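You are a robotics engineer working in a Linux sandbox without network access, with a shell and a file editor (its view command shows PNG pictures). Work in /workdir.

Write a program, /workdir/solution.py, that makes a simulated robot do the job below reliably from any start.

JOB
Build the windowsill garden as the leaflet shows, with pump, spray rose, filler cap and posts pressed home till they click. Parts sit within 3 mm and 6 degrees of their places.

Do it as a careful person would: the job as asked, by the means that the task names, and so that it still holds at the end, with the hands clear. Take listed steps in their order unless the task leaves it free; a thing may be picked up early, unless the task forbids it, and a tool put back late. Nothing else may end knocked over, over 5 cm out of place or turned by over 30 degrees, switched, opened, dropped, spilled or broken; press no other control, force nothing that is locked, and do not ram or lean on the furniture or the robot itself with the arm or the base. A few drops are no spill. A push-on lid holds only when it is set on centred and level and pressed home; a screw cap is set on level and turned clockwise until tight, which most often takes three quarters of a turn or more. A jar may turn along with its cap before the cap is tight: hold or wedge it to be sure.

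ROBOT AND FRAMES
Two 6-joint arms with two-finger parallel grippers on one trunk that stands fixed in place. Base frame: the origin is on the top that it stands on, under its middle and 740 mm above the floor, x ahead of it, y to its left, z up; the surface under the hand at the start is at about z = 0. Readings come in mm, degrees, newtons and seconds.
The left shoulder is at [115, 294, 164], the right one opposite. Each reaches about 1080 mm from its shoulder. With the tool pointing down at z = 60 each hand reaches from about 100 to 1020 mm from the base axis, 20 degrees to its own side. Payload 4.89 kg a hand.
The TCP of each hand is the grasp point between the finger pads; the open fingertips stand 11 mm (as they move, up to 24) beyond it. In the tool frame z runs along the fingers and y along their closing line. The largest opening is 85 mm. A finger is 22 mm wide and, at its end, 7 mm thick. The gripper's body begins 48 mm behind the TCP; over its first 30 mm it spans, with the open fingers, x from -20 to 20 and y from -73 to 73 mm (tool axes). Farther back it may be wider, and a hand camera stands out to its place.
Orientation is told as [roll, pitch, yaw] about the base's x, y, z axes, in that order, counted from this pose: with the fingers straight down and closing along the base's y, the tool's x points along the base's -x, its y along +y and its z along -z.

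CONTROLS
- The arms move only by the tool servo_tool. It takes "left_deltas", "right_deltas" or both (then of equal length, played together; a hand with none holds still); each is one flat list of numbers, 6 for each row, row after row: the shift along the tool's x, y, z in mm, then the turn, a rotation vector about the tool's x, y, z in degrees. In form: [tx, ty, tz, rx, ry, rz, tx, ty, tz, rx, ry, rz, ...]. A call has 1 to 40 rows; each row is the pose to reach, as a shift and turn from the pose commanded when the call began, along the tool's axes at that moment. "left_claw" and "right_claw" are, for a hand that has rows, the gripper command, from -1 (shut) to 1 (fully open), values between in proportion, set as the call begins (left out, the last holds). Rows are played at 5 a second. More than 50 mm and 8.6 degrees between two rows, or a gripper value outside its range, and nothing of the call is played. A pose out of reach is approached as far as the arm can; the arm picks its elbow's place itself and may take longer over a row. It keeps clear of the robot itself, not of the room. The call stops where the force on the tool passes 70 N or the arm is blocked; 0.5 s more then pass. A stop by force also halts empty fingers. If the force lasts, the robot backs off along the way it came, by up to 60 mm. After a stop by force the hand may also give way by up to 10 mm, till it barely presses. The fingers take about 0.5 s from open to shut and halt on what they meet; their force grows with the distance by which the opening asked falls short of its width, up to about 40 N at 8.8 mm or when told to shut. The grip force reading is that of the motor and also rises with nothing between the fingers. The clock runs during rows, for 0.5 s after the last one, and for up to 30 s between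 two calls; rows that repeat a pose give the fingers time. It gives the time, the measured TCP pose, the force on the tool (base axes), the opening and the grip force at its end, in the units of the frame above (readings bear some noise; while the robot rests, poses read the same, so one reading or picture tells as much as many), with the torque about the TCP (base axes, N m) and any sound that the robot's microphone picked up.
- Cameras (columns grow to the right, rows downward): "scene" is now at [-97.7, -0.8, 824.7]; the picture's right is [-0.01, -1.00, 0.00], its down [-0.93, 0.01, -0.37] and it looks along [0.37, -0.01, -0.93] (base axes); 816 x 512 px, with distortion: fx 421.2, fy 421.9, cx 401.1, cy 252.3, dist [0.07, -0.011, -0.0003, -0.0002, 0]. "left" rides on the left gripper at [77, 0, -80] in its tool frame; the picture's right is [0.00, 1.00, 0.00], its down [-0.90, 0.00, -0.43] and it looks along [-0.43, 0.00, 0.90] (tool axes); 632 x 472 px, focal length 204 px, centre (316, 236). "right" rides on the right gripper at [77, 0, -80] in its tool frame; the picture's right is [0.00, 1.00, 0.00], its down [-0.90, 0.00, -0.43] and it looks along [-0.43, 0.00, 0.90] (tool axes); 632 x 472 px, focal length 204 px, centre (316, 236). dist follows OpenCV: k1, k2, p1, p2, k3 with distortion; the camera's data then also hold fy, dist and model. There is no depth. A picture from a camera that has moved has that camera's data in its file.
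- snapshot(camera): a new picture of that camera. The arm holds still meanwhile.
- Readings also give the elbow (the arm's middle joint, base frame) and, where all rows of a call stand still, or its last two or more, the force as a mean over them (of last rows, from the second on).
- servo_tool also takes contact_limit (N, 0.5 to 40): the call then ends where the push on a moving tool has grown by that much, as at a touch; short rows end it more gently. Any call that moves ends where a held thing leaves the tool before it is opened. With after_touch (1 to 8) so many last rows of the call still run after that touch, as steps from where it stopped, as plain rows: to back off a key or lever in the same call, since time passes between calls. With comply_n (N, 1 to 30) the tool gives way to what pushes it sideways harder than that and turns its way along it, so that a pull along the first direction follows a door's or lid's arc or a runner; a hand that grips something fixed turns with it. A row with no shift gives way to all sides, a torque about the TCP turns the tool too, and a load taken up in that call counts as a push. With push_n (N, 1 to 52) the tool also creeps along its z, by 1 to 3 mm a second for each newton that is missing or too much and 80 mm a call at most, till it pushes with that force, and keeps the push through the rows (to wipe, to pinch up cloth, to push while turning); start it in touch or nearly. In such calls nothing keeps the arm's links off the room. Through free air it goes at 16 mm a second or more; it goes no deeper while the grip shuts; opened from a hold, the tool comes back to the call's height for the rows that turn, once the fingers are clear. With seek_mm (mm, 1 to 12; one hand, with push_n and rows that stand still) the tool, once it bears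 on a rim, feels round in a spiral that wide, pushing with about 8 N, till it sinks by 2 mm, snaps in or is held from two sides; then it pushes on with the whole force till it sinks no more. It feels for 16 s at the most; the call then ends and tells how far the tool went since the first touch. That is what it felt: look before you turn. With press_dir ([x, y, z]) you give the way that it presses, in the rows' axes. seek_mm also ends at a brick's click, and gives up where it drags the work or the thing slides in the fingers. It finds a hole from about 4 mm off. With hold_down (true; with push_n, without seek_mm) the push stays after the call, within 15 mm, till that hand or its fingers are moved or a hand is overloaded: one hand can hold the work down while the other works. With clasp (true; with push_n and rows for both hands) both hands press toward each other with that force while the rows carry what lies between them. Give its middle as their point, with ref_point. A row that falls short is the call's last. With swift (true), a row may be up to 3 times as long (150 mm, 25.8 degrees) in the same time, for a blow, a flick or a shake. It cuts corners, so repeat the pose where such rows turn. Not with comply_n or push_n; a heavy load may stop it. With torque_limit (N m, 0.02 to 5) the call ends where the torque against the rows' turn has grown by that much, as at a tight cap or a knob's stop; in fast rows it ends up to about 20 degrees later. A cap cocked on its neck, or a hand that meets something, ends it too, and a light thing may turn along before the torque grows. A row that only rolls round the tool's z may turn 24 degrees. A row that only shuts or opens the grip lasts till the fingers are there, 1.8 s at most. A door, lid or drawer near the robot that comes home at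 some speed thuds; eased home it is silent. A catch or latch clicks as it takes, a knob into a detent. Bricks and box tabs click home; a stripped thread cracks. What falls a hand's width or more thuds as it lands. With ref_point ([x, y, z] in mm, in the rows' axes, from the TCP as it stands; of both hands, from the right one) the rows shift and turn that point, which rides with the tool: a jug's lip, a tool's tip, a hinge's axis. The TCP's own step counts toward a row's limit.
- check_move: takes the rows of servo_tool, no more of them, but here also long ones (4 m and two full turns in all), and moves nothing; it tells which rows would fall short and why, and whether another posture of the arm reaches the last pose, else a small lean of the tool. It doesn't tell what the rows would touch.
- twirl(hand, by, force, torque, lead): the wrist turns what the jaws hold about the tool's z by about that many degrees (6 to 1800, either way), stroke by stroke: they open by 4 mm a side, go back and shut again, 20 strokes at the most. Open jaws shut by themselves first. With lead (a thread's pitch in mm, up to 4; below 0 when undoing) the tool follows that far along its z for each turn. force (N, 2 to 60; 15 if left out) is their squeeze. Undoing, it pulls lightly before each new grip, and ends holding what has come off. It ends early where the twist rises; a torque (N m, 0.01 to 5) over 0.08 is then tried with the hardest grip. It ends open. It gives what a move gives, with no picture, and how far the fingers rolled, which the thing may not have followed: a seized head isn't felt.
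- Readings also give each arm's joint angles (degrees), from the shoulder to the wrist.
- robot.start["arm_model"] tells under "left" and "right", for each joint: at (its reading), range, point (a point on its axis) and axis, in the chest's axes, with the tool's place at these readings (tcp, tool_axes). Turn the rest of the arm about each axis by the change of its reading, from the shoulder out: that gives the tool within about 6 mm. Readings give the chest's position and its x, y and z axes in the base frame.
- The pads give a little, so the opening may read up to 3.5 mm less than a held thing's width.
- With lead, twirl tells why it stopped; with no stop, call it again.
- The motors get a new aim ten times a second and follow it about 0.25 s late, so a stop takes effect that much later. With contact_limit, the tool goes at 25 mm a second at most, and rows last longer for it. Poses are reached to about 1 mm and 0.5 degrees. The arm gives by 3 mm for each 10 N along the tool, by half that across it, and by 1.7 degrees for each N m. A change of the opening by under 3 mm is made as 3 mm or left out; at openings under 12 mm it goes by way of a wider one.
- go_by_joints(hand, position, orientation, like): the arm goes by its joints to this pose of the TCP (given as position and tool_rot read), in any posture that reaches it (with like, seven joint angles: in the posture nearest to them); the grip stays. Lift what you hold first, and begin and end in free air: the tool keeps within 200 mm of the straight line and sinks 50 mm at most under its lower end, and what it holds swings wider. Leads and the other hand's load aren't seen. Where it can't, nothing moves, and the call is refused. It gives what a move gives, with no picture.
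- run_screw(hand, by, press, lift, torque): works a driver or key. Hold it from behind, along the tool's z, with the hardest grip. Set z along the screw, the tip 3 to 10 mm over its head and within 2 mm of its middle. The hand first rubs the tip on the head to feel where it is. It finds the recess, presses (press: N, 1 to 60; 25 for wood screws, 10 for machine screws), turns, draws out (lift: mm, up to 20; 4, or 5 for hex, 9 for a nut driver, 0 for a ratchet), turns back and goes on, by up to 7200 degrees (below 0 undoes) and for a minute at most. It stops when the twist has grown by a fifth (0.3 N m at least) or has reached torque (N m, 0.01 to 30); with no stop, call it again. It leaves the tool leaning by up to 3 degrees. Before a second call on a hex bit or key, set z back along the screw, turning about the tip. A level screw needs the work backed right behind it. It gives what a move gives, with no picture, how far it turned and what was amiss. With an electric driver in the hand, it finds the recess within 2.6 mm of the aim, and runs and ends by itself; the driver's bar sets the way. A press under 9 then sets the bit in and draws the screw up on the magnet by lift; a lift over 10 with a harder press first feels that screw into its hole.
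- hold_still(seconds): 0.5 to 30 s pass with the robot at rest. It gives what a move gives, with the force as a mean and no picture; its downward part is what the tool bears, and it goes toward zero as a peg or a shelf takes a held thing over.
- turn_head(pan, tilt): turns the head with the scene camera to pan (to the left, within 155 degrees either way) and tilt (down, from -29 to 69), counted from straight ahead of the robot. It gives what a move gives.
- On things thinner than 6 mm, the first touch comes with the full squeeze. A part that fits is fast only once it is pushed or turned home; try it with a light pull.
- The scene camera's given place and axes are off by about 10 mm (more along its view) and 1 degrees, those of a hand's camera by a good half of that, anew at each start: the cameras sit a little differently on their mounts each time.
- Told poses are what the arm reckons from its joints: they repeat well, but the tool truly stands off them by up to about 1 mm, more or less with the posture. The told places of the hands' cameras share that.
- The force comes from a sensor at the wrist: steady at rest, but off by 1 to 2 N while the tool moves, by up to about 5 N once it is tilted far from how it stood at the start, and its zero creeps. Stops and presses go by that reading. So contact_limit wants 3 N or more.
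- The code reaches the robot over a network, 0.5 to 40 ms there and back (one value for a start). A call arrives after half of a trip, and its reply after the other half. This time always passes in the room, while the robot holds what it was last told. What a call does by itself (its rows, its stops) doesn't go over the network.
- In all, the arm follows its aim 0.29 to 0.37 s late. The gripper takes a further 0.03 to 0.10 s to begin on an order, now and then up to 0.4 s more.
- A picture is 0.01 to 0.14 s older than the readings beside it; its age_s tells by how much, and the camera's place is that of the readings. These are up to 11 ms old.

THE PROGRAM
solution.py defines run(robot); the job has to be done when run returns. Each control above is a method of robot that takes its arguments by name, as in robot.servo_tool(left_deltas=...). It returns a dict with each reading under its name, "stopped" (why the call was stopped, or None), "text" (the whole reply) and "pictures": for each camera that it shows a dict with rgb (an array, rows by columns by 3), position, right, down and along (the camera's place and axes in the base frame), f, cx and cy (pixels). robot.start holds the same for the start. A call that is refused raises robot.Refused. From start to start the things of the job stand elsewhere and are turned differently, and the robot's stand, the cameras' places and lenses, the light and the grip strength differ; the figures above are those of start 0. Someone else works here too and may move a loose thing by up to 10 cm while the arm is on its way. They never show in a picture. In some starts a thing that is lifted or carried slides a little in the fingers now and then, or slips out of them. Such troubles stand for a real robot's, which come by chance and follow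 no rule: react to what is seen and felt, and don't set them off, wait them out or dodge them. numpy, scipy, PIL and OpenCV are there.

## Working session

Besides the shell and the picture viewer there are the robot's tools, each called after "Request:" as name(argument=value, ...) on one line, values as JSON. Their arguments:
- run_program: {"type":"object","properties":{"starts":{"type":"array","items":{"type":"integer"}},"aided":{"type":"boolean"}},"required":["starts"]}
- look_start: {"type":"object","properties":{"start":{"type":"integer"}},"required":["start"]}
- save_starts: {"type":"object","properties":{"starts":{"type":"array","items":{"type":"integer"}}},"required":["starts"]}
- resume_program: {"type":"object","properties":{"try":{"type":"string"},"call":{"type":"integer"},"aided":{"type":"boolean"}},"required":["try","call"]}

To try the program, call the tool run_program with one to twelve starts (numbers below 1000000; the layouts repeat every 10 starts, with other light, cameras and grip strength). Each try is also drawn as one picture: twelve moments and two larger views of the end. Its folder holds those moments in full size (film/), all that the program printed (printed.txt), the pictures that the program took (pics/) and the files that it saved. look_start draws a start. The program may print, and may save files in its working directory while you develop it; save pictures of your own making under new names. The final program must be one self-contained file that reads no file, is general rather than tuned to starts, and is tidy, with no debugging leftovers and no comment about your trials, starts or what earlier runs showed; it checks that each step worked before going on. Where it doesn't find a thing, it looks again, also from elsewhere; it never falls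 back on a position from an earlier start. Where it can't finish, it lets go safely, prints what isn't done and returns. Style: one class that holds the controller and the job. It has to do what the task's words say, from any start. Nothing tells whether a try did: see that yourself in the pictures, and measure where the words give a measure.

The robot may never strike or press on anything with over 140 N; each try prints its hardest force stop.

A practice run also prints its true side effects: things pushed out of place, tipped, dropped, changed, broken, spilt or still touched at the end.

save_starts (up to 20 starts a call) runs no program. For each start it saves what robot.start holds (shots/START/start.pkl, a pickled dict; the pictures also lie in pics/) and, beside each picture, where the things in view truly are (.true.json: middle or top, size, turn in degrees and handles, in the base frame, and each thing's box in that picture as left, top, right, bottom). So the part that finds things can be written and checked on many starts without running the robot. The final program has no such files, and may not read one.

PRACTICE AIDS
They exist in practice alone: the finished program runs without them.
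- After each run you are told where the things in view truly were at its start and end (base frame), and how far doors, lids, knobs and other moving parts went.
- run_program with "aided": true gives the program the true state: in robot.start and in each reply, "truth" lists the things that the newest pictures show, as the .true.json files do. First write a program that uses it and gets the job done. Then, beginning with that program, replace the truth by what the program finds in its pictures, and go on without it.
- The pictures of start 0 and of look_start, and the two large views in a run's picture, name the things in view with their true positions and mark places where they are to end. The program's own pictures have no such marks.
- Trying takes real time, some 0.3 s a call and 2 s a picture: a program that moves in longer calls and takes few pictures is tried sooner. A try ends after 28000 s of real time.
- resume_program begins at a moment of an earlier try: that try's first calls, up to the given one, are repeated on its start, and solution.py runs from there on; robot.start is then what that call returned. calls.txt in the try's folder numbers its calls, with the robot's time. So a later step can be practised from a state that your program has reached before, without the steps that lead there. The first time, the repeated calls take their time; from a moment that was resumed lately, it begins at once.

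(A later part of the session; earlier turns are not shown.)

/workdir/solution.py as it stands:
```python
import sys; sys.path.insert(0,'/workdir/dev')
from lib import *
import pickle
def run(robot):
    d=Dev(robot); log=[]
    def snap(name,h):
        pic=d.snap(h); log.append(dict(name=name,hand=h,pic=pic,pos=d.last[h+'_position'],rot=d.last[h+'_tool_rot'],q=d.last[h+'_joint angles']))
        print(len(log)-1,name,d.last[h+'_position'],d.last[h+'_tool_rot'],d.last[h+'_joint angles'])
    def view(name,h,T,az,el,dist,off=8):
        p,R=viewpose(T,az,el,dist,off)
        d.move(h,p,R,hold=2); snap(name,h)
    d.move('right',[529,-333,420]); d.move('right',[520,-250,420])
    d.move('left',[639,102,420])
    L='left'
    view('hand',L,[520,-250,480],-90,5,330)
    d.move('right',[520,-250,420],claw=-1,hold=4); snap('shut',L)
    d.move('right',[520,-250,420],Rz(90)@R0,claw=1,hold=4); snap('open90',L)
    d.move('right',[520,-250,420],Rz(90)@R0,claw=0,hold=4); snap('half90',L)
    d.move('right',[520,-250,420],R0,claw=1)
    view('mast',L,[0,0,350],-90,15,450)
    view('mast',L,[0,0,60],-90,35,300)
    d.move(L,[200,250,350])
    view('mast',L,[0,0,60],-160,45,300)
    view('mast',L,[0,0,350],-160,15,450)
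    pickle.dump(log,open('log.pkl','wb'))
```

View /workdir/dev/m1.png

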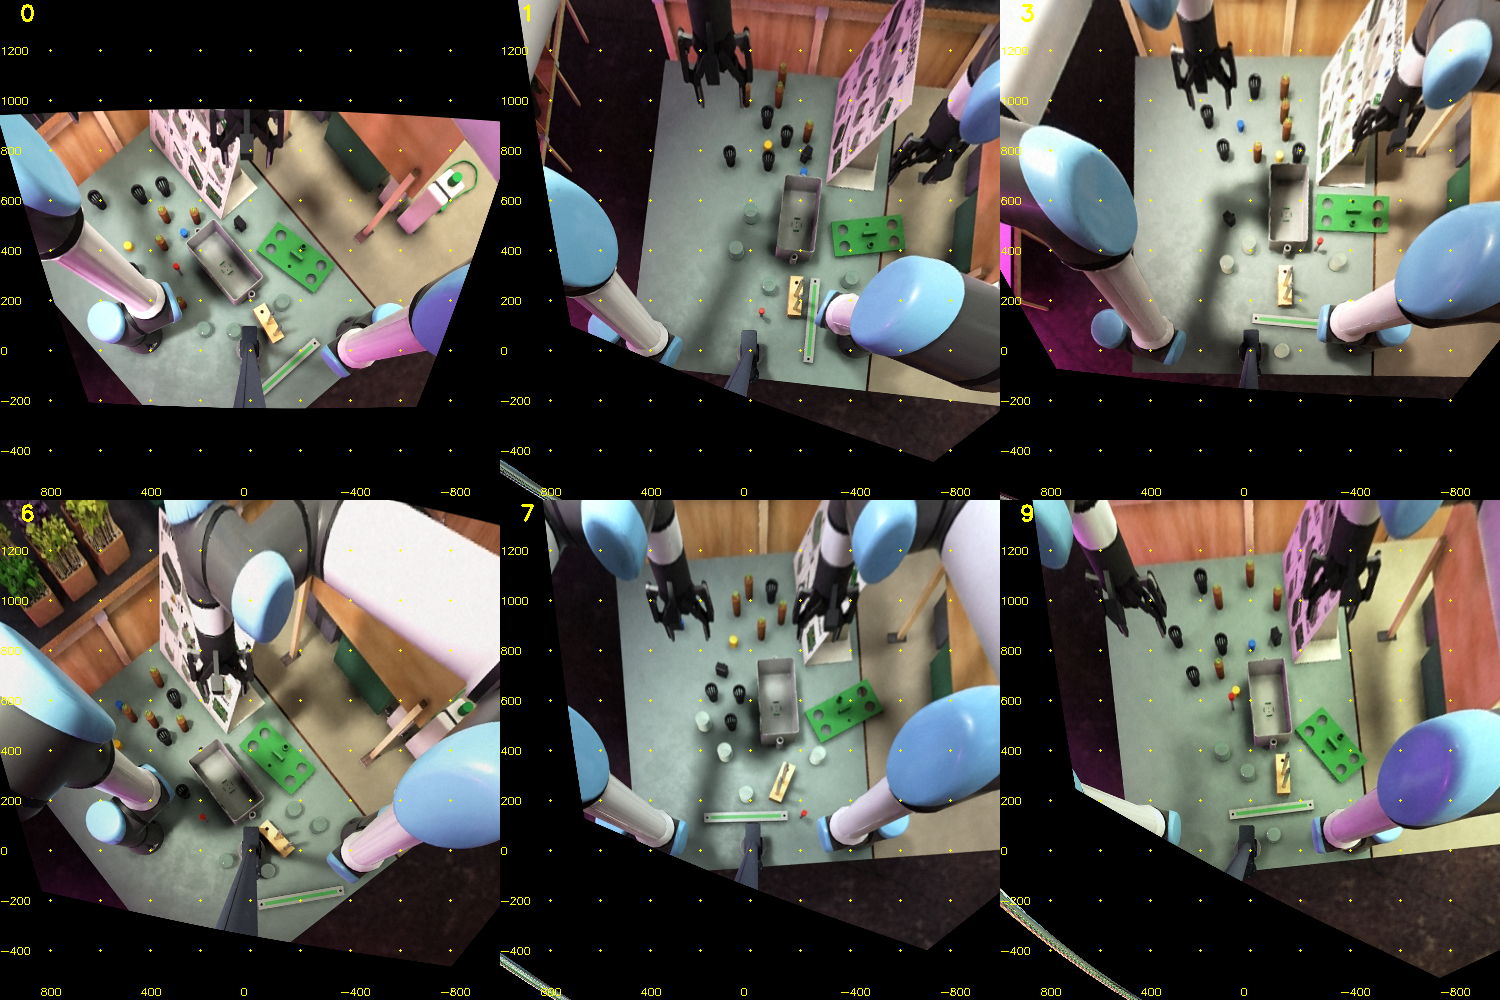

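View /workdir/dev/m2.png

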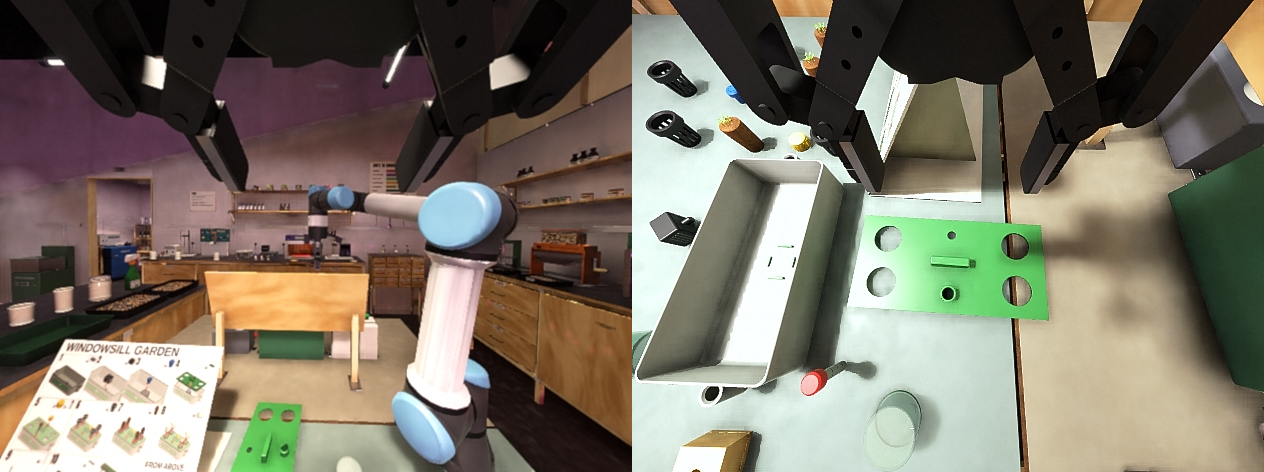

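```bash
cd /workdir; mkdir -p src
cat > src/00_head.py <<'E'
"""Builds the windowsill garden with two arms, guided by the hand cameras and the wrist forces.

Lengths are in mm, angles in degrees, forces in N. A pose is a 4 x 4 matrix.
"""
from types import SimpleNamespace

import cv2
import numpy as np
from scipy.optimize import least_squares
from scipy.spatial.transform import Rotation

HANDS = ('left', 'right')
UP = np.array([0.0, 0.0, 1.0])

# The right arm; the left one is its mirror image.
SHOULDER = np.array([60.0, -420.0, 163.9])
UPPER_ARM, FOREARM, WRIST_SIDE, WRIST_LINK, HAND_LENGTH = 425.0, 392.0, 134.0, 100.0, 242.1
JOINT_LOW = np.array([-166.0, -91.0, 9.0, -62.0, 14.0, -171.0])
JOINT_HIGH = np.array([166.0, 108.0, 158.0, 269.0, 166.0, 171.0])
JOINT_WEIGHT = np.array([1.0, 1.0, 0.7, 0.4, 0.4, 0.25])
PARKED = np.array([-25.0, -25.0, 80.0, 55.0, 90.0, -25.0])
DOWNWARD = np.diag([-1.0, 1.0, -1.0, 1.0])
FULL_OPENING = 85.0
TRAVEL_MARGIN = 12.0

E
cat > src/05_math.py <<'E'

def shift(x=0.0, y=0.0, z=0.0):
    pose = np.eye(4)
    pose[:3, 3] = x, y, z
    return pose


def turn(axis, degrees):
    """The turn about 'x', 'y' or 'z'; an array of angles gives a stack of poses."""
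    angle = np.radians(degrees)
    i, j = {'x': (1, 2), 'y': (2, 0), 'z': (0, 1)}[axis]
    pose = np.broadcast_to(np.eye(4), np.shape(angle) + (4, 4)).copy()
    pose[..., i, i] = pose[..., j, j] = np.cos(angle)
    pose[..., j, i] = np.sin(angle)
    pose[..., i, j] = -np.sin(angle)
    return pose


def twist(six):
    """The pose given by a shift and a rotation vector."""
    pose = shift(*six[:3])
    pose[:3, :3] = Rotation.from_rotvec(six[3:], degrees=True).as_matrix()
    return pose


def untwist(pose):
    return np.r_[pose[:3, 3], Rotation.from_matrix(pose[:3, :3]).as_rotvec(degrees=True)]


def flat_poses(x, y, yaw, z=0.0):
    """Upright poses; arrays give a stack of them."""
    x, y, yaw = np.broadcast_arrays(x, y, yaw)
    poses = turn('z', yaw)
    poses[..., 0, 3], poses[..., 1, 3], poses[..., 2, 3] = x, y, z
    return poses


def inverse(pose):
    return np.linalg.inv(pose)


def carry(pose, points):
    """Points moved by a pose, or by each of a stack of poses."""
    return np.asarray(points, float) @ np.swapaxes(pose[..., :3, :3], -1, -2) + pose[..., None, :3, 3]


def heading(pose):
    return np.degrees(np.arctan2(pose[1, 0], pose[0, 0]))


def tilt_of(pose):
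    return np.degrees(np.arccos(np.clip(pose[2, 2], -1, 1)))


def wrap(degrees):
    return (degrees + 180.0) % 360.0 - 180.0


def norm(vectors):
    return np.linalg.norm(vectors, axis=-1)


def balls(start, end, radius, count):
    """A row of balls (x, y, z, radius)."""
    return np.c_[np.linspace(start, end, count), np.full(count, radius)]


def block(x, y, half_x, half_y, bottom, top, radius=0.0):
    """An upright box, grown sideways by radius: x, y, yaw, half sizes, radius, bottom, top."""
    return [x, y, 0.0, half_x, half_y, radius, bottom, top]


def drum(radius, bottom, top, x=0.0, y=0.0):
    return block(x, y, 0.0, 0.0, bottom, top, radius)


def distance_to_blocks(points, blocks):
    """The distance of each point to each block; below zero inside."""
    x, y, yaw, half_x, half_y, radius, bottom, top = np.asarray(blocks, np.float32).T
    px, py, pz = (np.asarray(points[..., k, None], np.float32) for k in range(3))
    cos, sin = np.cos(np.radians(yaw)), np.sin(np.radians(yaw))
    u = np.abs((px - x) * cos + (py - y) * sin) - half_x
    v = np.abs((py - y) * cos - (px - x) * sin) - half_y
    side = np.sqrt(np.maximum(u, 0) ** 2 + np.maximum(v, 0) ** 2) + np.minimum(np.maximum(u, v), 0) - radius
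    height = np.maximum(bottom - pz, pz - top)
    return np.sqrt(np.maximum(side, 0) ** 2 + np.maximum(height, 0) ** 2) + np.minimum(np.maximum(side, height), 0)


def gap_between(centres_a, radii_a, centres_b, radii_b):
    """The least gap between two sets of balls, for each entry of a stack."""
    squared = ((centres_a ** 2).sum(-1)[..., None] + (centres_b ** 2).sum(-1)[..., None, :]
               - 2 * centres_a @ np.swapaxes(centres_b, -1, -2))
    return (np.sqrt(np.maximum(squared, 0)) - radii_a[:, None] - radii_b).min(axis=(-1, -2))


def fingertip(opening):
    """How far the fingertips stand beyond the TCP."""
    return np.sqrt(57.5 ** 2 - (opening / 2 - 5.5) ** 2) - 33.0

E
cat > src/20_arm.py <<'E'
    # ------------------------------------------------------------------ arm model

    @staticmethod
    def mirror(hand):
        return np.diag([1.0, 1.0 if hand == 'right' else -1.0, 1.0, 1.0])

    def links(self, hand, joints):
        """The poses of shoulder, upper arm, forearm, wrist and tool for a stack of joint angles."""
        q = np.atleast_2d(joints).T
        shoulder = shift(*SHOULDER) @ turn('z', q[0])
        upper = shoulder @ turn('y', q[1])
        fore = upper @ shift(z=UPPER_ARM) @ turn('y', q[2])
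        wrist = fore @ shift(0, WRIST_SIDE, FOREARM) @ turn('y', -q[3])
        tool = wrist @ shift(WRIST_LINK) @ turn('x', 90 - q[4]) @ turn('z', -q[5]) @ DOWNWARD @ shift(z=HAND_LENGTH)
        side = self.mirror(hand)
        return [side @ shoulder, side @ upper, side @ fore, side @ wrist, side @ tool @ side]

    def postures(self, hand, poses):
        """The joint angles that put the tool at each pose; NaN where it is out of reach."""
        side = self.mirror(hand)
        poses = side @ np.reshape(poses, (-1, 4, 4)) @ side
        centre = poses[:, :3, 3] - HAND_LENGTH * poses[:, :3, 2] - SHOULDER
        with np.errstate(invalid='ignore'):
            radial = np.sqrt(centre[:, 0] ** 2 + centre[:, 1] ** 2 - WRIST_SIDE ** 2)
            pan = np.degrees(np.arctan2(centre[:, 1], centre[:, 0]) - np.arctan2(WRIST_SIDE, radial))
            rest = turn('z', -pan) @ poses @ DOWNWARD
            pitch = np.arctan2(rest[:, 0, 2], rest[:, 2, 2])
            out, up = radial - WRIST_LINK * np.cos(pitch), centre[:, 2] + WRIST_LINK * np.sin(pitch)
            elbow = np.arccos((out ** 2 + up ** 2 - UPPER_ARM ** 2 - FOREARM ** 2) / (2 * UPPER_ARM * FOREARM))
            lift = np.arctan2(out, up) - np.arctan2(FOREARM * np.sin(elbow), UPPER_ARM + FOREARM * np.cos(elbow))
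            joints = np.degrees(np.stack([np.radians(wrap(pan)), lift, elbow, lift + elbow - pitch,
                                          np.arccos(np.clip(-rest[:, 1, 2], -1, 1)),
                                          -np.arctan2(rest[:, 1, 0], rest[:, 1, 1])], 1))
            joints[~((joints >= JOINT_LOW) & (joints <= JOINT_HIGH)).all(1) | (radial < 40)] = np.nan
        return joints

    @staticmethod
    def hand_balls(opening):
        """Balls that cover the fingers, the gripper's body and the camera, in the tool frame."""
        tip, inner = fingertip(opening), opening / 2
        finger = np.r_[balls([-7.5, inner + 3.5, tip - 3.5], [7.5, inner + 3.5, tip - 3.5], 3.8, 3),
                       balls([-4.5, inner + 6.5, tip - 13], [-4.5, inner + 6.5, tip - 35], 7, 3),
                       balls([4.5, inner + 6.5, tip - 13], [4.5, inner + 6.5, tip - 35], 7, 3),
                       [[0, inner + 16, tip - 54, 16], [0, 52, -72, 21], [0, 18, -72, 24]]]
        body = np.r_[balls([0, 0, -115], [0, 0, -185], 42, 3), [[-42, 0, -105, 28], [81, 0, -100, 22], [52, 0, -114, 14]]]
        return np.r_[finger, finger * [1, -1, 1, 1], body]

    def arm_balls(self, hand, joints, opening, load=None):
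        """Centres and radii of the balls that cover shoulder, upper arm, forearm, wrist and hand."""
        covers = [np.r_[balls([0, 0, -90], [0, 0, 0], 66, 3), balls([0, 50, 0], [0, 150, 0], 62, 3)],
                  np.r_[balls([0, 138, 60], [0, 138, 365], 52, 7), balls([0, 25, 425], [0, 145, 425], 60, 3)],
                  np.r_[[[0, 7, 55, 54]], balls([0, 7, 105], [0, 7, 345], 43, 6)],
                  np.r_[balls([0, -140, 0], [0, -45, 0], 43, 3), balls([-20, 0, 0], [105, 0, 0], 44, 4)],
                  np.r_[self.hand_balls(opening), balls([0, 0, -220], [0, 0, -260], 43, 2)]]
        if load is not None:
            covers[-1] = np.r_[covers[-1], load]
        return [(carry(link, cover[:, :3]), cover[:, 3]) for link, cover in zip(self.links(hand, joints), covers)]

    def clearance(self, hand, joints, blocks, opening=FULL_OPENING, load=None, floor=0.0):
        """The least gap to the blocks, the table and the robot itself, for each set of joint angles."""
        shoulder, upper, fore, wrist, tool = self.arm_balls(hand, joints, opening, load)
        other = self.other(hand)
        others = self.arm_balls(other, self.joints(other), FULL_OPENING)
        centres = np.concatenate([part[0] for part in (upper, fore, wrist, tool)], 1)
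        radii = np.concatenate([part[1] for part in (upper, fore, wrist, tool)])
        # The links get more room than the fingers.
        radii = radii + np.where(radii > 30, 10.0, 0.0)
        gaps = [(distance_to_blocks(centres, blocks).min(-1) - radii).min(-1),
                (centres[..., 2] - radii).min(-1) - floor,
                gap_between(centres, radii, np.concatenate([part[0] for part in others], 1),
                            np.concatenate([part[1] for part in others])) - 15]
        for outer, inner in ((tool, fore), (tool, upper), (tool, shoulder), (wrist, upper), (wrist, shoulder),
                             (fore, shoulder)):
            gaps.append(gap_between(*outer, *inner) - 6)
        return np.min(gaps, 0)

    # ------------------------------------------------------------------ planning

    @staticmethod
    def between(start, end, step=2.0):
        count = int(np.abs((end - start) * JOINT_WEIGHT).max() / step) + 2
        return np.linspace(start, end, count)

    def plan(self, hand, start, goal, blocks, opening, load):
        """Corner points of a clear way through joint space, or None."""
        ends = self.clearance(hand, [start, goal], blocks, opening, load)

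        def free(a, b):
            way = self.between(a, b, 1.0)
            # Close to an end that lies in a narrow place, the way may be as narrow as that end.
            needed = np.full(len(way), TRAVEL_MARGIN)
            for end, gap in zip((start, goal), ends):
                needed = np.minimum(needed, gap - 0.5 + np.abs((way - end) * JOINT_WEIGHT).max(1))
            radial = UPPER_ARM * np.sin(np.radians(way[:, 1])) + FOREARM * np.sin(np.radians(way[:, 1] + way[:, 2]))
            if (radial + WRIST_LINK * np.cos(np.radians(way[:, 1] + way[:, 2] - way[:, 3]))).min() < 35:
                return False
            return all((self.clearance(hand, way[k::4], blocks, opening, load) >= needed[k::4]).all()
                       for k in range(min(4, len(way))))

        def raised(joints, height):
            """The posture with the tool at that height, drawn in toward the shoulder if need be."""
            pose = self.links(hand, joints)[-1][0]
            inward = carry(self.mirror(hand), [SHOULDER])[0, :2] - pose[:2, 3]
            for drawn in (0, 40, 90, 160):
                lifted = shift(*(inward * drawn / norm(inward)), max(height - pose[2, 3], 0)) @ pose
                found = self.postures(hand, lifted)[0]
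                if np.isfinite(found).all():
                    return found
            return joints

        for height in (-np.inf, 130, 170, 220, 280, 350, 430, 520):
            way = [start, raised(start, height), raised(goal, height), goal]
            if all(free(a, b) for a, b in zip(way, way[1:])):
                return self.straighten(way, free)
        trees = [[(start, None)], [(goal, None)]]
        for attempt in range(1500):
            aim = self.random.uniform(JOINT_LOW, JOINT_HIGH)
            aim[3:5] = np.clip([aim[1] + aim[2], 90] + self.random.normal(0, 25, 2), JOINT_LOW[3:5], JOINT_HIGH[3:5])
            for second, tree in enumerate(trees[::1 - 2 * (attempt % 2)]):
                spans = norm((np.array([node[0] for node in tree]) - aim) * JOINT_WEIGHT)
                near = int(spans.argmin())
                if not second:
                    aim = tree[near][0] + (aim - tree[near][0]) * min(1.0, self.random.uniform(5, 35) / spans[near])
                if not free(tree[near][0], aim):
                    break
                tree.append((aim, near))
            else:
                halves = [[], []]
                for half, tree in zip(halves, trees):
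                    index = len(tree) - 1
                    while index is not None:
                        half.append(tree[index][0])
                        index = tree[index][1]
                return self.straighten(halves[0][::-1] + halves[1][1:], free)
        return None

    @staticmethod
    def straighten(way, free):
        kept, index = [way[0]], 0
        while index < len(way) - 1:
            index = next(k for k in range(len(way) - 1, index, -1) if k == index + 1 or free(way[index], way[k]))
            kept.append(way[index])
        return kept

E
cat > src/30_motion.py <<'E'
    # ------------------------------------------------------------------ readings and motion

    @staticmethod
    def other(hand):
        return 'left' if hand == 'right' else 'right'

    def tool(self, hand):
        pose = shift(*self.state[hand + '_position'])
        pose[:3, :3] = Rotation.from_euler('xyz', self.state[hand + '_tool_rot'], degrees=True).as_matrix()
        return pose @ DOWNWARD

    def joints(self, hand):
        return np.delete(np.array(self.state[hand + '_joint angles'], float), 2)

    def opening(self, hand):
        return float(self.state[hand + '_finger_gap'])

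    def force(self, hand):
        return np.array(self.state.get(hand + '_mean force', self.state[hand + '_ft_force']), float)

    def play(self, hand, poses, opening=None, **options):
        """Plays tool poses as the rows of servo_tool; tells why it was stopped, or None."""
        for first in range(0, len(poses), 40):
            origin = inverse(self.tool(hand))
            rows = np.ravel([untwist(origin @ pose) for pose in poses[first:first + 40]])
            call = {hand + '_deltas': [round(float(value), 3) for value in rows]}
            if opening is not None:
                call[hand + '_claw'] = float(np.clip(2 * opening / FULL_OPENING - 1, -1, 1))
            self.state = self.robot.servo_tool(**call, **options)
            if self.state['stopped']:
                return self.state['stopped']
        return None

    def glide(self, hand, goal, step=20.0, **options):
        """Moves the tool along a straight line."""
        start = self.tool(hand)
        move = untwist(inverse(start) @ goal)
        count = int(max(norm(move[:3]) / step, norm(move[3:]) / 5.0)) + 1
        return self.play(hand, [start @ twist(move * k / count) for k in range(1, count + 1)] + [goal], **options)

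    def set_opening(self, hand, opening, rows=4):
        return self.play(hand, [self.tool(hand)] * rows, opening)

    def follow(self, hand, way, pace):
        """Moves along corner points in joint space, easing into each; pace is the longest row in mm."""
        rows = []
        for start, end in zip(way, way[1:]):
            joints = self.between(start, end, 0.5)
            poses = self.links(hand, joints)[-1]
            steps = np.array([untwist(inverse(a) @ b) for a, b in zip(poses, poses[1:])])
            effort = np.max([norm(steps[:, :3]) / pace, norm(steps[:, 3:]) / 7.0,
                             np.abs(np.diff(joints, axis=0)).max(1) / 9.0], 0)
            done = np.r_[0, np.cumsum(effort)]
            speeds = np.r_[0.35, 0.7, np.ones(max(int(done[-1]) - 1, 0)), 0.7, 0.35]
            shares = np.interp(np.cumsum(speeds) / speeds.sum() * done[-1], done, np.linspace(0, 1, len(done)))
            rows += list(self.links(hand, start + shares[:, None] * (end - start))[-1])
        return self.play(hand, rows + rows[-1:])

E
cat > dev/build.sh <<'E'
#!/bin/bash
cd /workdir; cat src/[0-9]*.py > dev/garden.py; python3 -m py_compile dev/garden.py; wc -l dev/garden.py
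E
chmod +x dev/build.sh
cat > src/10_class.py <<'E'

class GardenBuilder:
    def __init__(self, robot):
        self.robot = robot
        self.state = robot.start
        self.random = np.random.default_rng(0)

E
dev/build.sh; python3 - <<'E'
import sys; sys.path.insert(0,'dev')
import garden as G, numpy as np, pickle, time
from types import SimpleNamespace as NS
st=pickle.load(open('shots/3/start.pkl','rb')); g=G.GardenBuilder(NS(start=st))
for l in pickle.load(open('runs/006_start3/log.pkl','rb'))[::4]:
    h=l['hand']; g.state=dict(st); g.state[h+'_position']=l['pos']; g.state[h+'_tool_rot']=l['rot']; g.state[h+'_joint angles']=l['q']
    print(h,G.untwist(G.inverse(g.tool(h))@g.links(h,g.joints(h))[-1][0]).round(1),(g.postures(h,g.tool(h))[0]-g.joints(h)).round(1))
t=time.time(); Q=np.random.uniform(G.JOINT_LOW,G.JOINT_HIGH,(1000,6)); c=g.clearance('left',Q,np.array([G.drum(45,0,70)]*50)); print(time.time()-t,(c>0).mean())
print(g.links('right',G.PARKED)[-1][0].round())
E
```

```text
333 dev/garden.py
left [-0.2 -0.3 -0.1 -0.1 -0.   0. ] [-0.   0.  -0.1 -0.1 -0.  -0. ]
left [-0.5  0.1 -0.  -0.  -0.1 -0. ] [-0.  -0.   0.  -0.1  0.  -0. ]
left [-0.  -0.2  0.4  0.  -0.1 -0.1] [ 0. -0. -0.  0.  0. -0.]
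left [ 0.2  0.   0.4 -0.  -0.  -0. ] [ 0.   0.  -0.1 -0.   0.   0. ]
left [-0.2 -0.2  0.6 -0.1 -0.   0. ] [nan nan nan nan nan nan]
left [ 0.4  0.3  0.1 -0.  -0.  -0.1] [ 0.   0.  -0.1 -0.1  0.  -0.2]
right [ 0.1  0.5  0.5 -0.  -0.   0.1] [-0.   0.  -0.1 -0.1  0.  -0.1]
0.16698884963989258 0.559
[[  -1.    0.    0.  335.]
 [  -0.    1.   -0. -401.]
 [  -0.   -0.   -1.  532.]
 [   0.    0.    0.    1.]]
```

```bash
cd /workdir; cat > src/07_shapes.py <<'E'

def circle(radius, z, x=0.0, y=0.0, start=0.0, end=360.0):
    """Points along an arc, each with its direction."""
    count = int(np.clip(radius * (end - start) / 150, (end - start) / 20, 48))
    angle = np.radians(start + (np.arange(count) + 0.5) / count * (end - start))
    cos, sin = np.cos(angle), np.sin(angle)
    return np.c_[x + radius * cos, y + radius * sin, z + 0 * cos, -sin, cos, 0 * cos]


def line(start, end):
    """Points along a straight edge, each with its direction."""
    start, span = np.array(start, float), np.subtract(end, start)
    count = int(np.clip(norm(span) / 4, 3, 30))
    along = (np.arange(count)[:, None] + 0.5) / count
    return np.c_[start + along * span, np.tile(span / norm(span), (count, 1))]


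def rectangle(half_x, half_y, z, corner=1.0, x=0.0, y=0.0):
    """The straight parts of a level rectangle."""
    a, b = half_x - corner, half_y - corner
    edges = [line([x - a, y + side * half_y, z], [x + a, y + side * half_y, z]) for side in (-1, 1)]
    edges += [line([x + side * half_x, y - b, z], [x + side * half_x, y + b, z]) for side in (-1, 1)]
    return np.concatenate(edges)


def cuboid(half_x, half_y, bottom, top, corner=1.0):
    uprights = [line([a * half_x, b * half_y, bottom + corner], [a * half_x, b * half_y, top - corner])
                for a in (-1, 1) for b in (-1, 1)]
    return np.concatenate([rectangle(half_x, half_y, z, corner) for z in (bottom, top)] + uprights)


def shape(edges, blocks, cones=(), **more):
    """A thing's sharp edges, the blocks that fill it, and its round sides (radius and z, below and above)."""
    blocks = list(blocks)
    for low_radius, bottom, high_radius, top in cones:
        slices = int(abs(high_radius - low_radius) / 1.5) + 1
        radii, levels = np.linspace(low_radius, high_radius, slices + 1), np.linspace(bottom, top, slices + 1)
        blocks += [drum(min(radii[k:k + 2]), levels[k], levels[k + 1]) for k in range(slices)]
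    return SimpleNamespace(edges=np.concatenate(edges), blocks=np.array(blocks, float), cones=cones, **more)

E
cat > src/40_vision.py <<'E'
    # ------------------------------------------------------------------ pictures and model fitting

    def make_view(self, hand, picture):
        axes = np.stack([picture[name] for name in ('right', 'down', 'along')], 1)
        told = shift(*picture['position'])
        told[:3, :3] = Rotation.from_matrix(axes).as_matrix()
        return SimpleNamespace(hand=hand, told=told, tool=self.tool(hand), opening=self.opening(hand),
                               joints={name: self.joints(name) for name in HANDS},
                               focal=np.array([picture['f'], picture.get('fy', picture['f'])]),
                               centre=np.array([picture['cx'], picture['cy']]) - 0.5,
                               lens=np.array(picture.get('dist', np.zeros(5)), float),
                               rgb=np.array(picture['rgb']), maps={})

    def snap(self, hand):
        return self.make_view(hand, self.robot.snapshot(camera=hand)['pictures'][hand])

    def camera(self, view):
        return view.told @ self.mount[view.hand]

    def project(self, view, points, camera=None):
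        """Pixel places of points; far outside the picture for those behind the camera."""
        camera = self.camera(view) if camera is None else camera
        local = (points - camera[:3, 3]) @ camera[:3, :3]
        flat = np.where(local[..., 2:] > 5, local[..., :2] / np.maximum(local[..., 2:], 5), 9.0)
        if view.lens.any():
            squared = np.minimum((flat ** 2).sum(-1, keepdims=True), 4.0)
            flat = flat * (1 + view.lens[0] * squared + view.lens[1] * squared ** 2)
        return flat * view.focal + view.centre

    @staticmethod
    def sample(image, pixels):
        """An image's values at pixel places of any array shape."""
        flat = np.reshape(pixels, (-1, 2)).astype(np.float32)
        padded = np.resize(flat, (len(flat) // 1024 + 1, 1024, 2))
        values = cv2.remap(image, padded, None, cv2.INTER_LINEAR, borderMode=cv2.BORDER_REPLICATE)
        return values.reshape((-1,) + image.shape[2:])[:len(flat)].reshape(pixels.shape[:-1] + image.shape[2:])

    @staticmethod
    def contrast(view, blur):
        """The picture as brightness and two stressed colour differences, smoothed."""
        if ('contrast', blur) not in view.maps:
            mix = np.array([[0.33, 0.34, 0.33], [0.7, -0.7, 0.0], [0.3, 0.3, -0.6]], np.float32)
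            view.maps['contrast', blur] = cv2.GaussianBlur(view.rgb.astype(np.float32) @ mix.T, (0, 0), blur)
        return view.maps['contrast', blur]

    def uncovered(self, view, pixels):
        """Whether pixel places lie in the picture, clear of the hand's own fingers."""
        height, width = view.rgb.shape[:2]
        if 'fingers' not in view.maps:
            mask = np.zeros((height, width), np.uint8)
            mask[3:-3, 3:-3] = 1
            tip, inner = fingertip(view.opening), view.opening / 2
            pieces = [[(x, y, z) for x in (-12.5, 12.5) for y in (inner - 1.5, inner + 14) for z in (tip + 1.5, tip - 40)],
                      [(x, y, z) for x in (-20, 20) for y, z in ((inner - 2, tip - 38), (inner + 32, tip - 42),
                                                                 (75, -75), (10, -70))],
                      [(x, y, z) for x in (-38, 38) for y in (0, 40) for z in (-72, -90)] + [(0, 0, -46), (0, 30, -46)]]
            for piece in pieces:
                for side in (-1, 1):
                    corners = self.project(view, carry(view.tool, np.multiply(piece, [1, side, 1])))
                    cv2.fillConvexPoly(mask, cv2.convexHull(corners.round().astype(np.int32)), 0)
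            view.maps['fingers'] = mask
        return self.sample(view.maps['fingers'], pixels) > 0

    @staticmethod
    def outline(form, eye):
        """The edges of a shape that can be seen from a point, both in the shape's own frame."""
        edges = [form.edges]
        for low_radius, bottom, high_radius, top in form.cones:
            slope = (high_radius - low_radius) / (top - bottom)
            cosine = (low_radius + slope * (eye[2] - bottom)) / max(norm(eye[:2]), 1e-6)
            if abs(cosine) < 0.9:
                for angle in np.arctan2(eye[1], eye[0]) + np.arccos(cosine) * np.array([-1, 1]):
                    out = np.array([np.cos(angle), np.sin(angle), 0])
                    edges.append(line(low_radius * out + bottom * UP, high_radius * out + top * UP))
        edges = np.concatenate(edges)
        rays = eye - edges[:, :3]
        steps = np.r_[np.arange(2.0, 30, 2.0), np.arange(30.0, 150, 3.0)][:, None]
        depth = distance_to_blocks(edges[:, None, :3] + steps * (rays / norm(rays)[:, None])[:, None], form.blocks)
        return edges[depth.min(axis=(1, 2)) > -0.4]

    def in_sight(self, view, points, blocks):
        """Whether points lie in the picture with none of the blocks before them."""
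        seen = self.uncovered(view, self.project(view, points))
        if len(blocks) and seen.any():
            eye = self.camera(view)[:3, 3]
            rays = points[seen][:, None] + np.linspace(0.02, 0.9, 28)[:, None] * (eye - points[seen])[:, None]
            near = distance_to_blocks(rays[::6], blocks).min(axis=(0, 1)) < 40
            if near.any():
                seen[seen] = distance_to_blocks(rays, blocks[near]).min(axis=(1, 2)) > 0.0
        return seen

    def match_edges(self, view, pose, form, reach, blocks=()):
        """Looks across each visible edge of a shape for the nearest strong edge in the picture."""
        edges = self.outline(form, carry(inverse(pose), [self.camera(view)[:3, 3]])[0])
        edges = edges[self.in_sight(view, carry(pose, edges[:, :3]), blocks)]
        pixels = self.project(view, carry(pose, edges[:, :3]))
        along = self.project(view, carry(pose, edges[:, :3] + edges[:, 3:])) - pixels
        along /= np.maximum(norm(along), 1e-6)[:, None]
        across = along[:, ::-1] * [-1, 1]
        offsets = np.arange(-reach - 1.5, reach + 1.6, 0.5)
        places = (pixels[:, None, None] + across[:, None, None] * offsets[:, None, None]
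                  + along[:, None, None] * np.array([-1.2, 0, 1.2])[:, None])
        profile = self.sample(self.contrast(view, 0.6), places).mean(2)
        level = profile[..., 0].mean(1, keepdims=True) + 40
        strength = norm(profile[:, 2:] - profile[:, :-2]) / level
        before, here, after = strength[:, :-2], strength[:, 1:-1], strength[:, 2:]
        merit = np.where((here >= before) & (here > after), here / (here + 0.08), 0)
        merit = merit * np.exp(-0.5 * (offsets[2:-2] / (0.6 * reach + 0.3)) ** 2)
        rows, best = np.arange(len(edges)), merit.argmax(1)
        before, here, after = before[rows, best], here[rows, best], after[rows, best]
        found = offsets[2:-2][best] + 0.25 * (after - before) / np.maximum(2 * here - before - after, 1e-6)
        weight = np.where(merit[rows, best] > 0, here ** 2 / (here ** 2 + 0.025 ** 2), 0)
        found = np.where(weight > 0, found, 0)
        return SimpleNamespace(view=view, points=edges[:, :3], pixels=pixels + across * found[:, None], across=across,
                               weight=weight, offset=found)

    def misfit(self, match, pose, camera=None, softness=0.6):
        """Weighted pixel distances to the matched edges, with large ones softened."""
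        away = ((self.project(match.view, carry(pose, match.points), camera) - match.pixels) * match.across).sum(1)
        return np.sign(away) * np.sqrt(match.weight * np.log1p((away / softness) ** 2))

    def fit(self, views, pose, form, spread, reaches=(5, 3, 1.5), blocks=(), axes=None):
        """Fits a shape's pose to the pictures; also tells the share of its edges that the pictures bear out.

        spread is the doubt about each of the three shifts and turns, along the base's axes or the given ones.
        """
        frame = shift(*pose[:3, 3])
        if axes is not None:
            frame[:3, :3] = axes[:3, :3]
        spread, local = np.array(spread, float), inverse(frame) @ pose
        free = np.eye(6)[spread > 0] * spread

        def posed(values):
            return frame @ twist(values @ free) @ local

        values = np.zeros(len(free))
        for reach in reaches:
            matches = [self.match_edges(view, posed(values), form, reach, blocks) for view in views]
            values = least_squares(lambda trial: np.concatenate(
                [trial] + [self.misfit(match, posed(trial), None, 0.3 * reach) for match in matches]),
                values, max_nfev=12).x
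        matches = [self.match_edges(view, posed(values), form, 1.5, blocks) for view in views]
        support = np.concatenate([match.weight * np.exp(-0.5 * match.offset ** 2) for match in matches])
        return posed(values), support.sum() / (len(support) + 3)

E
cat > src/10_class.py <<'E'

class GardenBuilder:
    def __init__(self, robot):
        self.robot = robot
        self.state = robot.start
        self.random = np.random.default_rng(0)
        self.mount = {hand: np.eye(4) for hand in HANDS}

E
dev/build.sh
cat > dev/meas.py <<'E'
import sys; sys.path.insert(0,'/workdir/dev')
import garden as G, numpy as np, pickle, cv2
from garden import *
NS=SimpleNamespace
def views_from_log(path,start):
    st=pickle.load(open(f'/workdir/shots/{start}/start.pkl','rb')); g=GardenBuilder(NS(start=st)); V=[]
    for l in pickle.load(open(path,'rb')):
        h=l['hand']; g.state=dict(st); g.state[h+'_position']=l['pos']; g.state[h+'_tool_rot']=l['rot']; g.state[h+'_joint angles']=l['q']
        V.append(g.make_view(h,l['pic']))
    return g,V
def draw(g,view,items,scale=3,pad=15,size=None,match=True):
    """crop around the items [(pose,form)] with the outline drawn"""
    ms=[g.match_edges(view,p,f,1.5) for p,f in items]; uv=np.concatenate([g.project(view,carry(p,m.points)) for (p,f),m in zip(items,ms)])
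    if len(uv)==0: uv=np.array([[316.,236]])
    lo=np.maximum(uv.min(0)-pad,0).astype(int); hi=np.minimum(uv.max(0)+pad,[632,472]).astype(int)
    if size: scale=min(size[0]/(hi-lo)[0],size[1]/(hi-lo)[1])
    im=cv2.resize(view.rgb[lo[1]:hi[1],lo[0]:hi[0],::-1],None,fx=scale,fy=scale,interpolation=cv2.INTER_CUBIC); im=((im/255.)**0.75*255).astype(np.uint8)
    w=np.concatenate([m.weight*np.exp(-0.5*m.offset**2) for m in ms])
    for a,b in zip(uv,w): cv2.circle(im,tuple((((a-lo+0.5)*scale-0.5)*8).astype(int)),10,(255,0,0) if b>0.5 else (0,0,255),-1,cv2.LINE_AA,3)
    im=im[::-1,::-1]
    if size:
        o=np.zeros((size[1],size[0],3),np.uint8); o[:im.shape[0],:im.shape[1]]=im[:size[1],:size[0]]; im=o
    return np.ascontiguousarray(im)
def sheet(ims,cols,path='/workdir/dev/m1.png'):
    ims=list(ims)
    while len(ims)%cols: ims.append(ims[0]*0)
    cv2.imwrite(path,np.vstack([np.hstack(ims[r:r+cols]) for r in range(0,len(ims),cols)]))
def joint(g,items,hands=(),reaches=(6,4,3,2,1.5,1.5),verbose=True):
    """items: dict(views, pose, make(dims)->form, dims, dsig, spread). Frees camera mounts of hands. dims are linearised numerically."""
    for reach in reaches:
        M=[]
        for it in items:
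            d=np.array(it['dims'],float); f=it['make'](*d)
            for v in it['views']:
                m=g.match_edges(v,it['pose'],f,reach)
                if len(m.points)==0: continue
                eye=carry(inverse(it['pose']),[g.camera(v)[:3,3]])[0]
                def allpts(ff):
                    ff=NS(**vars(ff)); ff.blocks=np.array([drum(1,-900,-899)]); return g.outline(ff,eye)[:,:3]
                A=allpts(f); idx=norm(m.points[:,None]-A[None]).argmin(1); D=[]
                for k in range(len(d)):
                    for eps in (1e-3,-1e-3):
                        e=d.copy(); e[k]+=eps; B=allpts(it['make'](*e))
                        if len(B)==len(A): break
                    D.append((B-A)[idx]/eps if len(B)==len(A) else 0*m.points)
                M.append((it,m,m.points.copy(),np.array(D).reshape(len(d),len(idx),3)))
        def unpack(x):
            k=0; mo={h:g.mount[h] for h in HANDS}; out={}
            for h in hands: mo[h]=g.mount[h]@twist(x[k:k+6]*[10,10,10,1,1,1]); k+=6
            for it in items:
                fr=shift(*it['pose'][:3,3]); n=len(it['dims'])
                out[id(it)]=(fr@twist(x[k:k+6]*it['spread'])@inverse(fr)@it['pose'],x[k+6:k+6+n]*it['dsig']); k+=6+n
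            return mo,out
        def res(x):
            mo,out=unpack(x); r=[x]
            for it,m,P,D in M:
                pose,dd=out[id(it)]; m.points=P+np.tensordot(dd,D,1); r.append(g.misfit(m,pose,m.view.told@mo[m.view.hand],0.3*reach))
            return np.concatenate(r)
        x=least_squares(res,np.zeros(6*len(hands)+sum(6+len(it['dims']) for it in items)),max_nfev=15).x
        mo,out=unpack(x); g.mount=mo
        for it in items: it['pose'],dd=out[id(it)]; it['dims']=np.array(it['dims'])+dd
    if verbose:
        for h in hands: print(h,untwist(g.mount[h]).round(2))
        for it in items: print(it['name'],it['pose'][:3,3].round(1),round(heading(it['pose']),2),np.round(it['dims'],2))
E
cat > dev/t1.py <<'E'
from meas import *
g,V=views_from_log('/workdir/runs/006_start3/log.pkl',3)
def tank(hx,hy,wall,sx,sz,ro,ri,gx,gy,gz,lz0,lz1,lx):
    e=[rectangle(hx,hy,68,14),rectangle(hx-wall,hy-wall,68,12)]
    for s in (-1,1):
        e+=[circle(ro,sz,s*sx,0,90-s*90-130,90-s*90+130),circle(ri,sz,s*sx)]
        for w in (-1.2,1.2): e+=[line([s*gx+w,-10,gz],[s*gx+w,10,gz]),line([-6,s*gy+w,gz],[6,s*gy+w,gz])]
        e+=[line([s*lx,-hy,lz0+1],[s*lx,-hy,lz1-1])]
    e+=[line([-lx+3,-hy,z],[lx-3,-hy,z]) for z in (lz0,lz1)]+[rectangle(hx,hy,0,14)]
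    b=[block(0,s*68.5,140,1.5,0,68) for s in(-1,1)]+[block(s*138.5,0,1.5,70,0,68) for s in(-1,1)]+[block(0,0,140,70,0,3)]
    return shape(e,b)
def deck(z,hx,hy,hr,dy,dr,ny,nr,nri,nz,fx,fy):
    e=[rectangle(140,70,z),circle(dr,z,0,-dy),circle(nr,nz,0,ny),circle(nri,nz,0,ny),rectangle(fx,fy,32)]+[circle(hr,z,a*hx,b*hy) for a in(-1,1) for b in (-1,1)]
    return shape(e,[block(0,0,140,70,0,z),block(0,0,fx,fy,z,32),drum(nr,z,nz,0,ny)])
T=dict(name='tank',views=[V[k] for k in (0,1,2,3,4,13,21,25)],pose=flat_poses(553,-147,178),make=tank,dims=[140,70,3,154,52,11.5,6.7,24,18,7,22,46,105],dsig=np.zeros(13),spread=np.array([10,10,0,0,0,5]))
D=dict(name='deck',views=[V[k] for k in (0,21,22,23)],pose=flat_poses(540,-395,87),make=deck,dims=[9,95,33,21,45,6,45,12,9,20,28,6],dsig=np.zeros(12),spread=np.array([1,1,0,0,0,1]))
if __name__=='__main__':
    g.mount['left']=twist([3,0,-2,0,0.4,-0.4])
    sheet([draw(g,v,[(T['pose'],tank(*T['dims']))],size=(500,330)) for v in T['views'][:5]]+[draw(g,v,[(D['pose'],deck(*D['dims']))],size=(500,330)) for v in D['views']],3)
E
cd dev; python3 t1.py
```

```text
519 dev/garden.py
```

View /workdir/dev/m1.png

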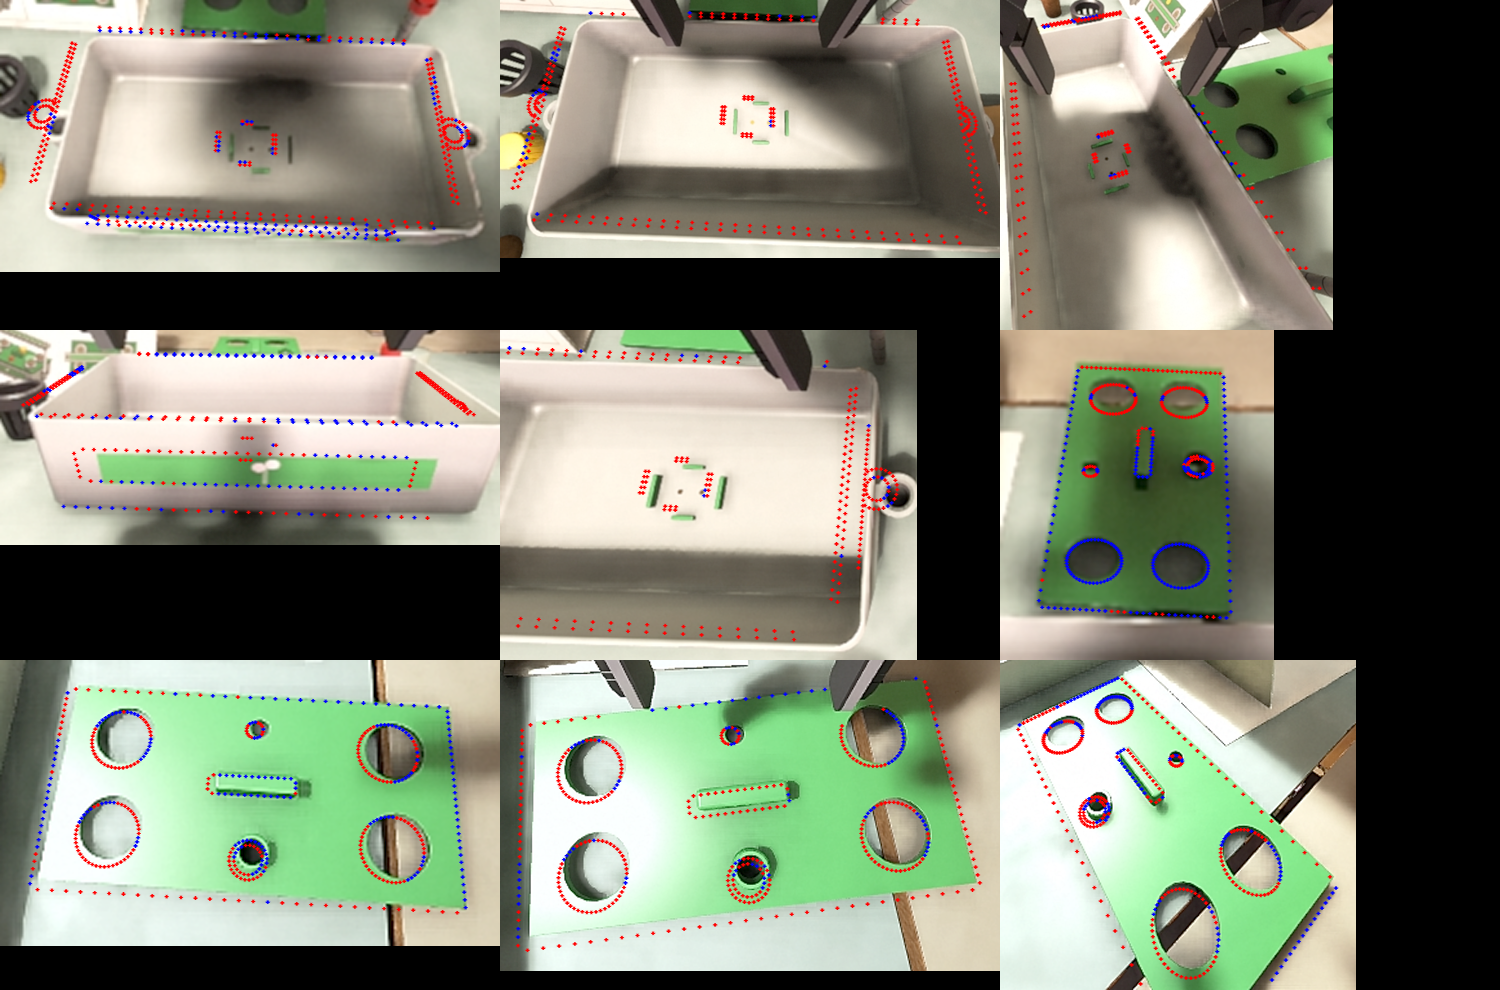

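```bash
cd /workdir/dev; cat > t2.py <<'E'
from t1 import *
g.mount['left']=twist([3,0,-2,0,0.4,-0.4])
T['pose']=flat_poses(541,-141,178); D['dims'][6]=40
joint(g,[T,D],HANDS,reaches=(10,8,6,4,3))
T['dsig']=np.array([0,0,1,1,3,1,1,1,1,2,3,3,3]); D['dsig']=np.ones(12)*2
joint(g,[T,D],HANDS,reaches=(4,3,2,2,1.5,1.5))
pickle.dump(g.mount,open('mount3.pkl','wb'))
sheet([draw(g,v,[(T['pose'],tank(*T['dims']))],size=(500,330)) for v in T['views'][:5]]+[draw(g,v,[(D['pose'],deck(*D['dims']))],size=(500,330)) for v in D['views']],3)
E
time python3 t2.py
```

```text
left [ 1.26  2.59 -0.44  0.66  0.32 -0.29]
right [ 1.57 -5.78 -7.21 -0.55  0.42 -0.61]
tank [ 538.1 -142.2    0. ] 178.87 [140.   70.    3.  154.   52.   11.5   6.7  24.   18.    7.   22.   46.
 105. ]
deck [ 538.7 -394.6    0. ] 87.01 [ 9. 95. 33. 21. 45.  6. 40. 12.  9. 20. 28.  6.]
left [ 3.15 -1.   -1.52  0.    0.28 -0.35]
right [  0.19  -3.52 -10.16  -0.5    0.47  -0.68]
tank [ 540.  -140.1    0. ] 178.94 [140.    70.     2.63 153.1   50.25  12.62   6.96  23.99  18.97   6.86
  25.37  46.99 100.4 ]
deck [ 540.  -396.1    0. ] 87.04 [12.47 97.99 33.05 21.15 44.03  6.46 43.33  9.75  9.66 21.49 26.56  5.91]
real	0m10.669s
user	0m17.349s
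sys	0m0.320s
```

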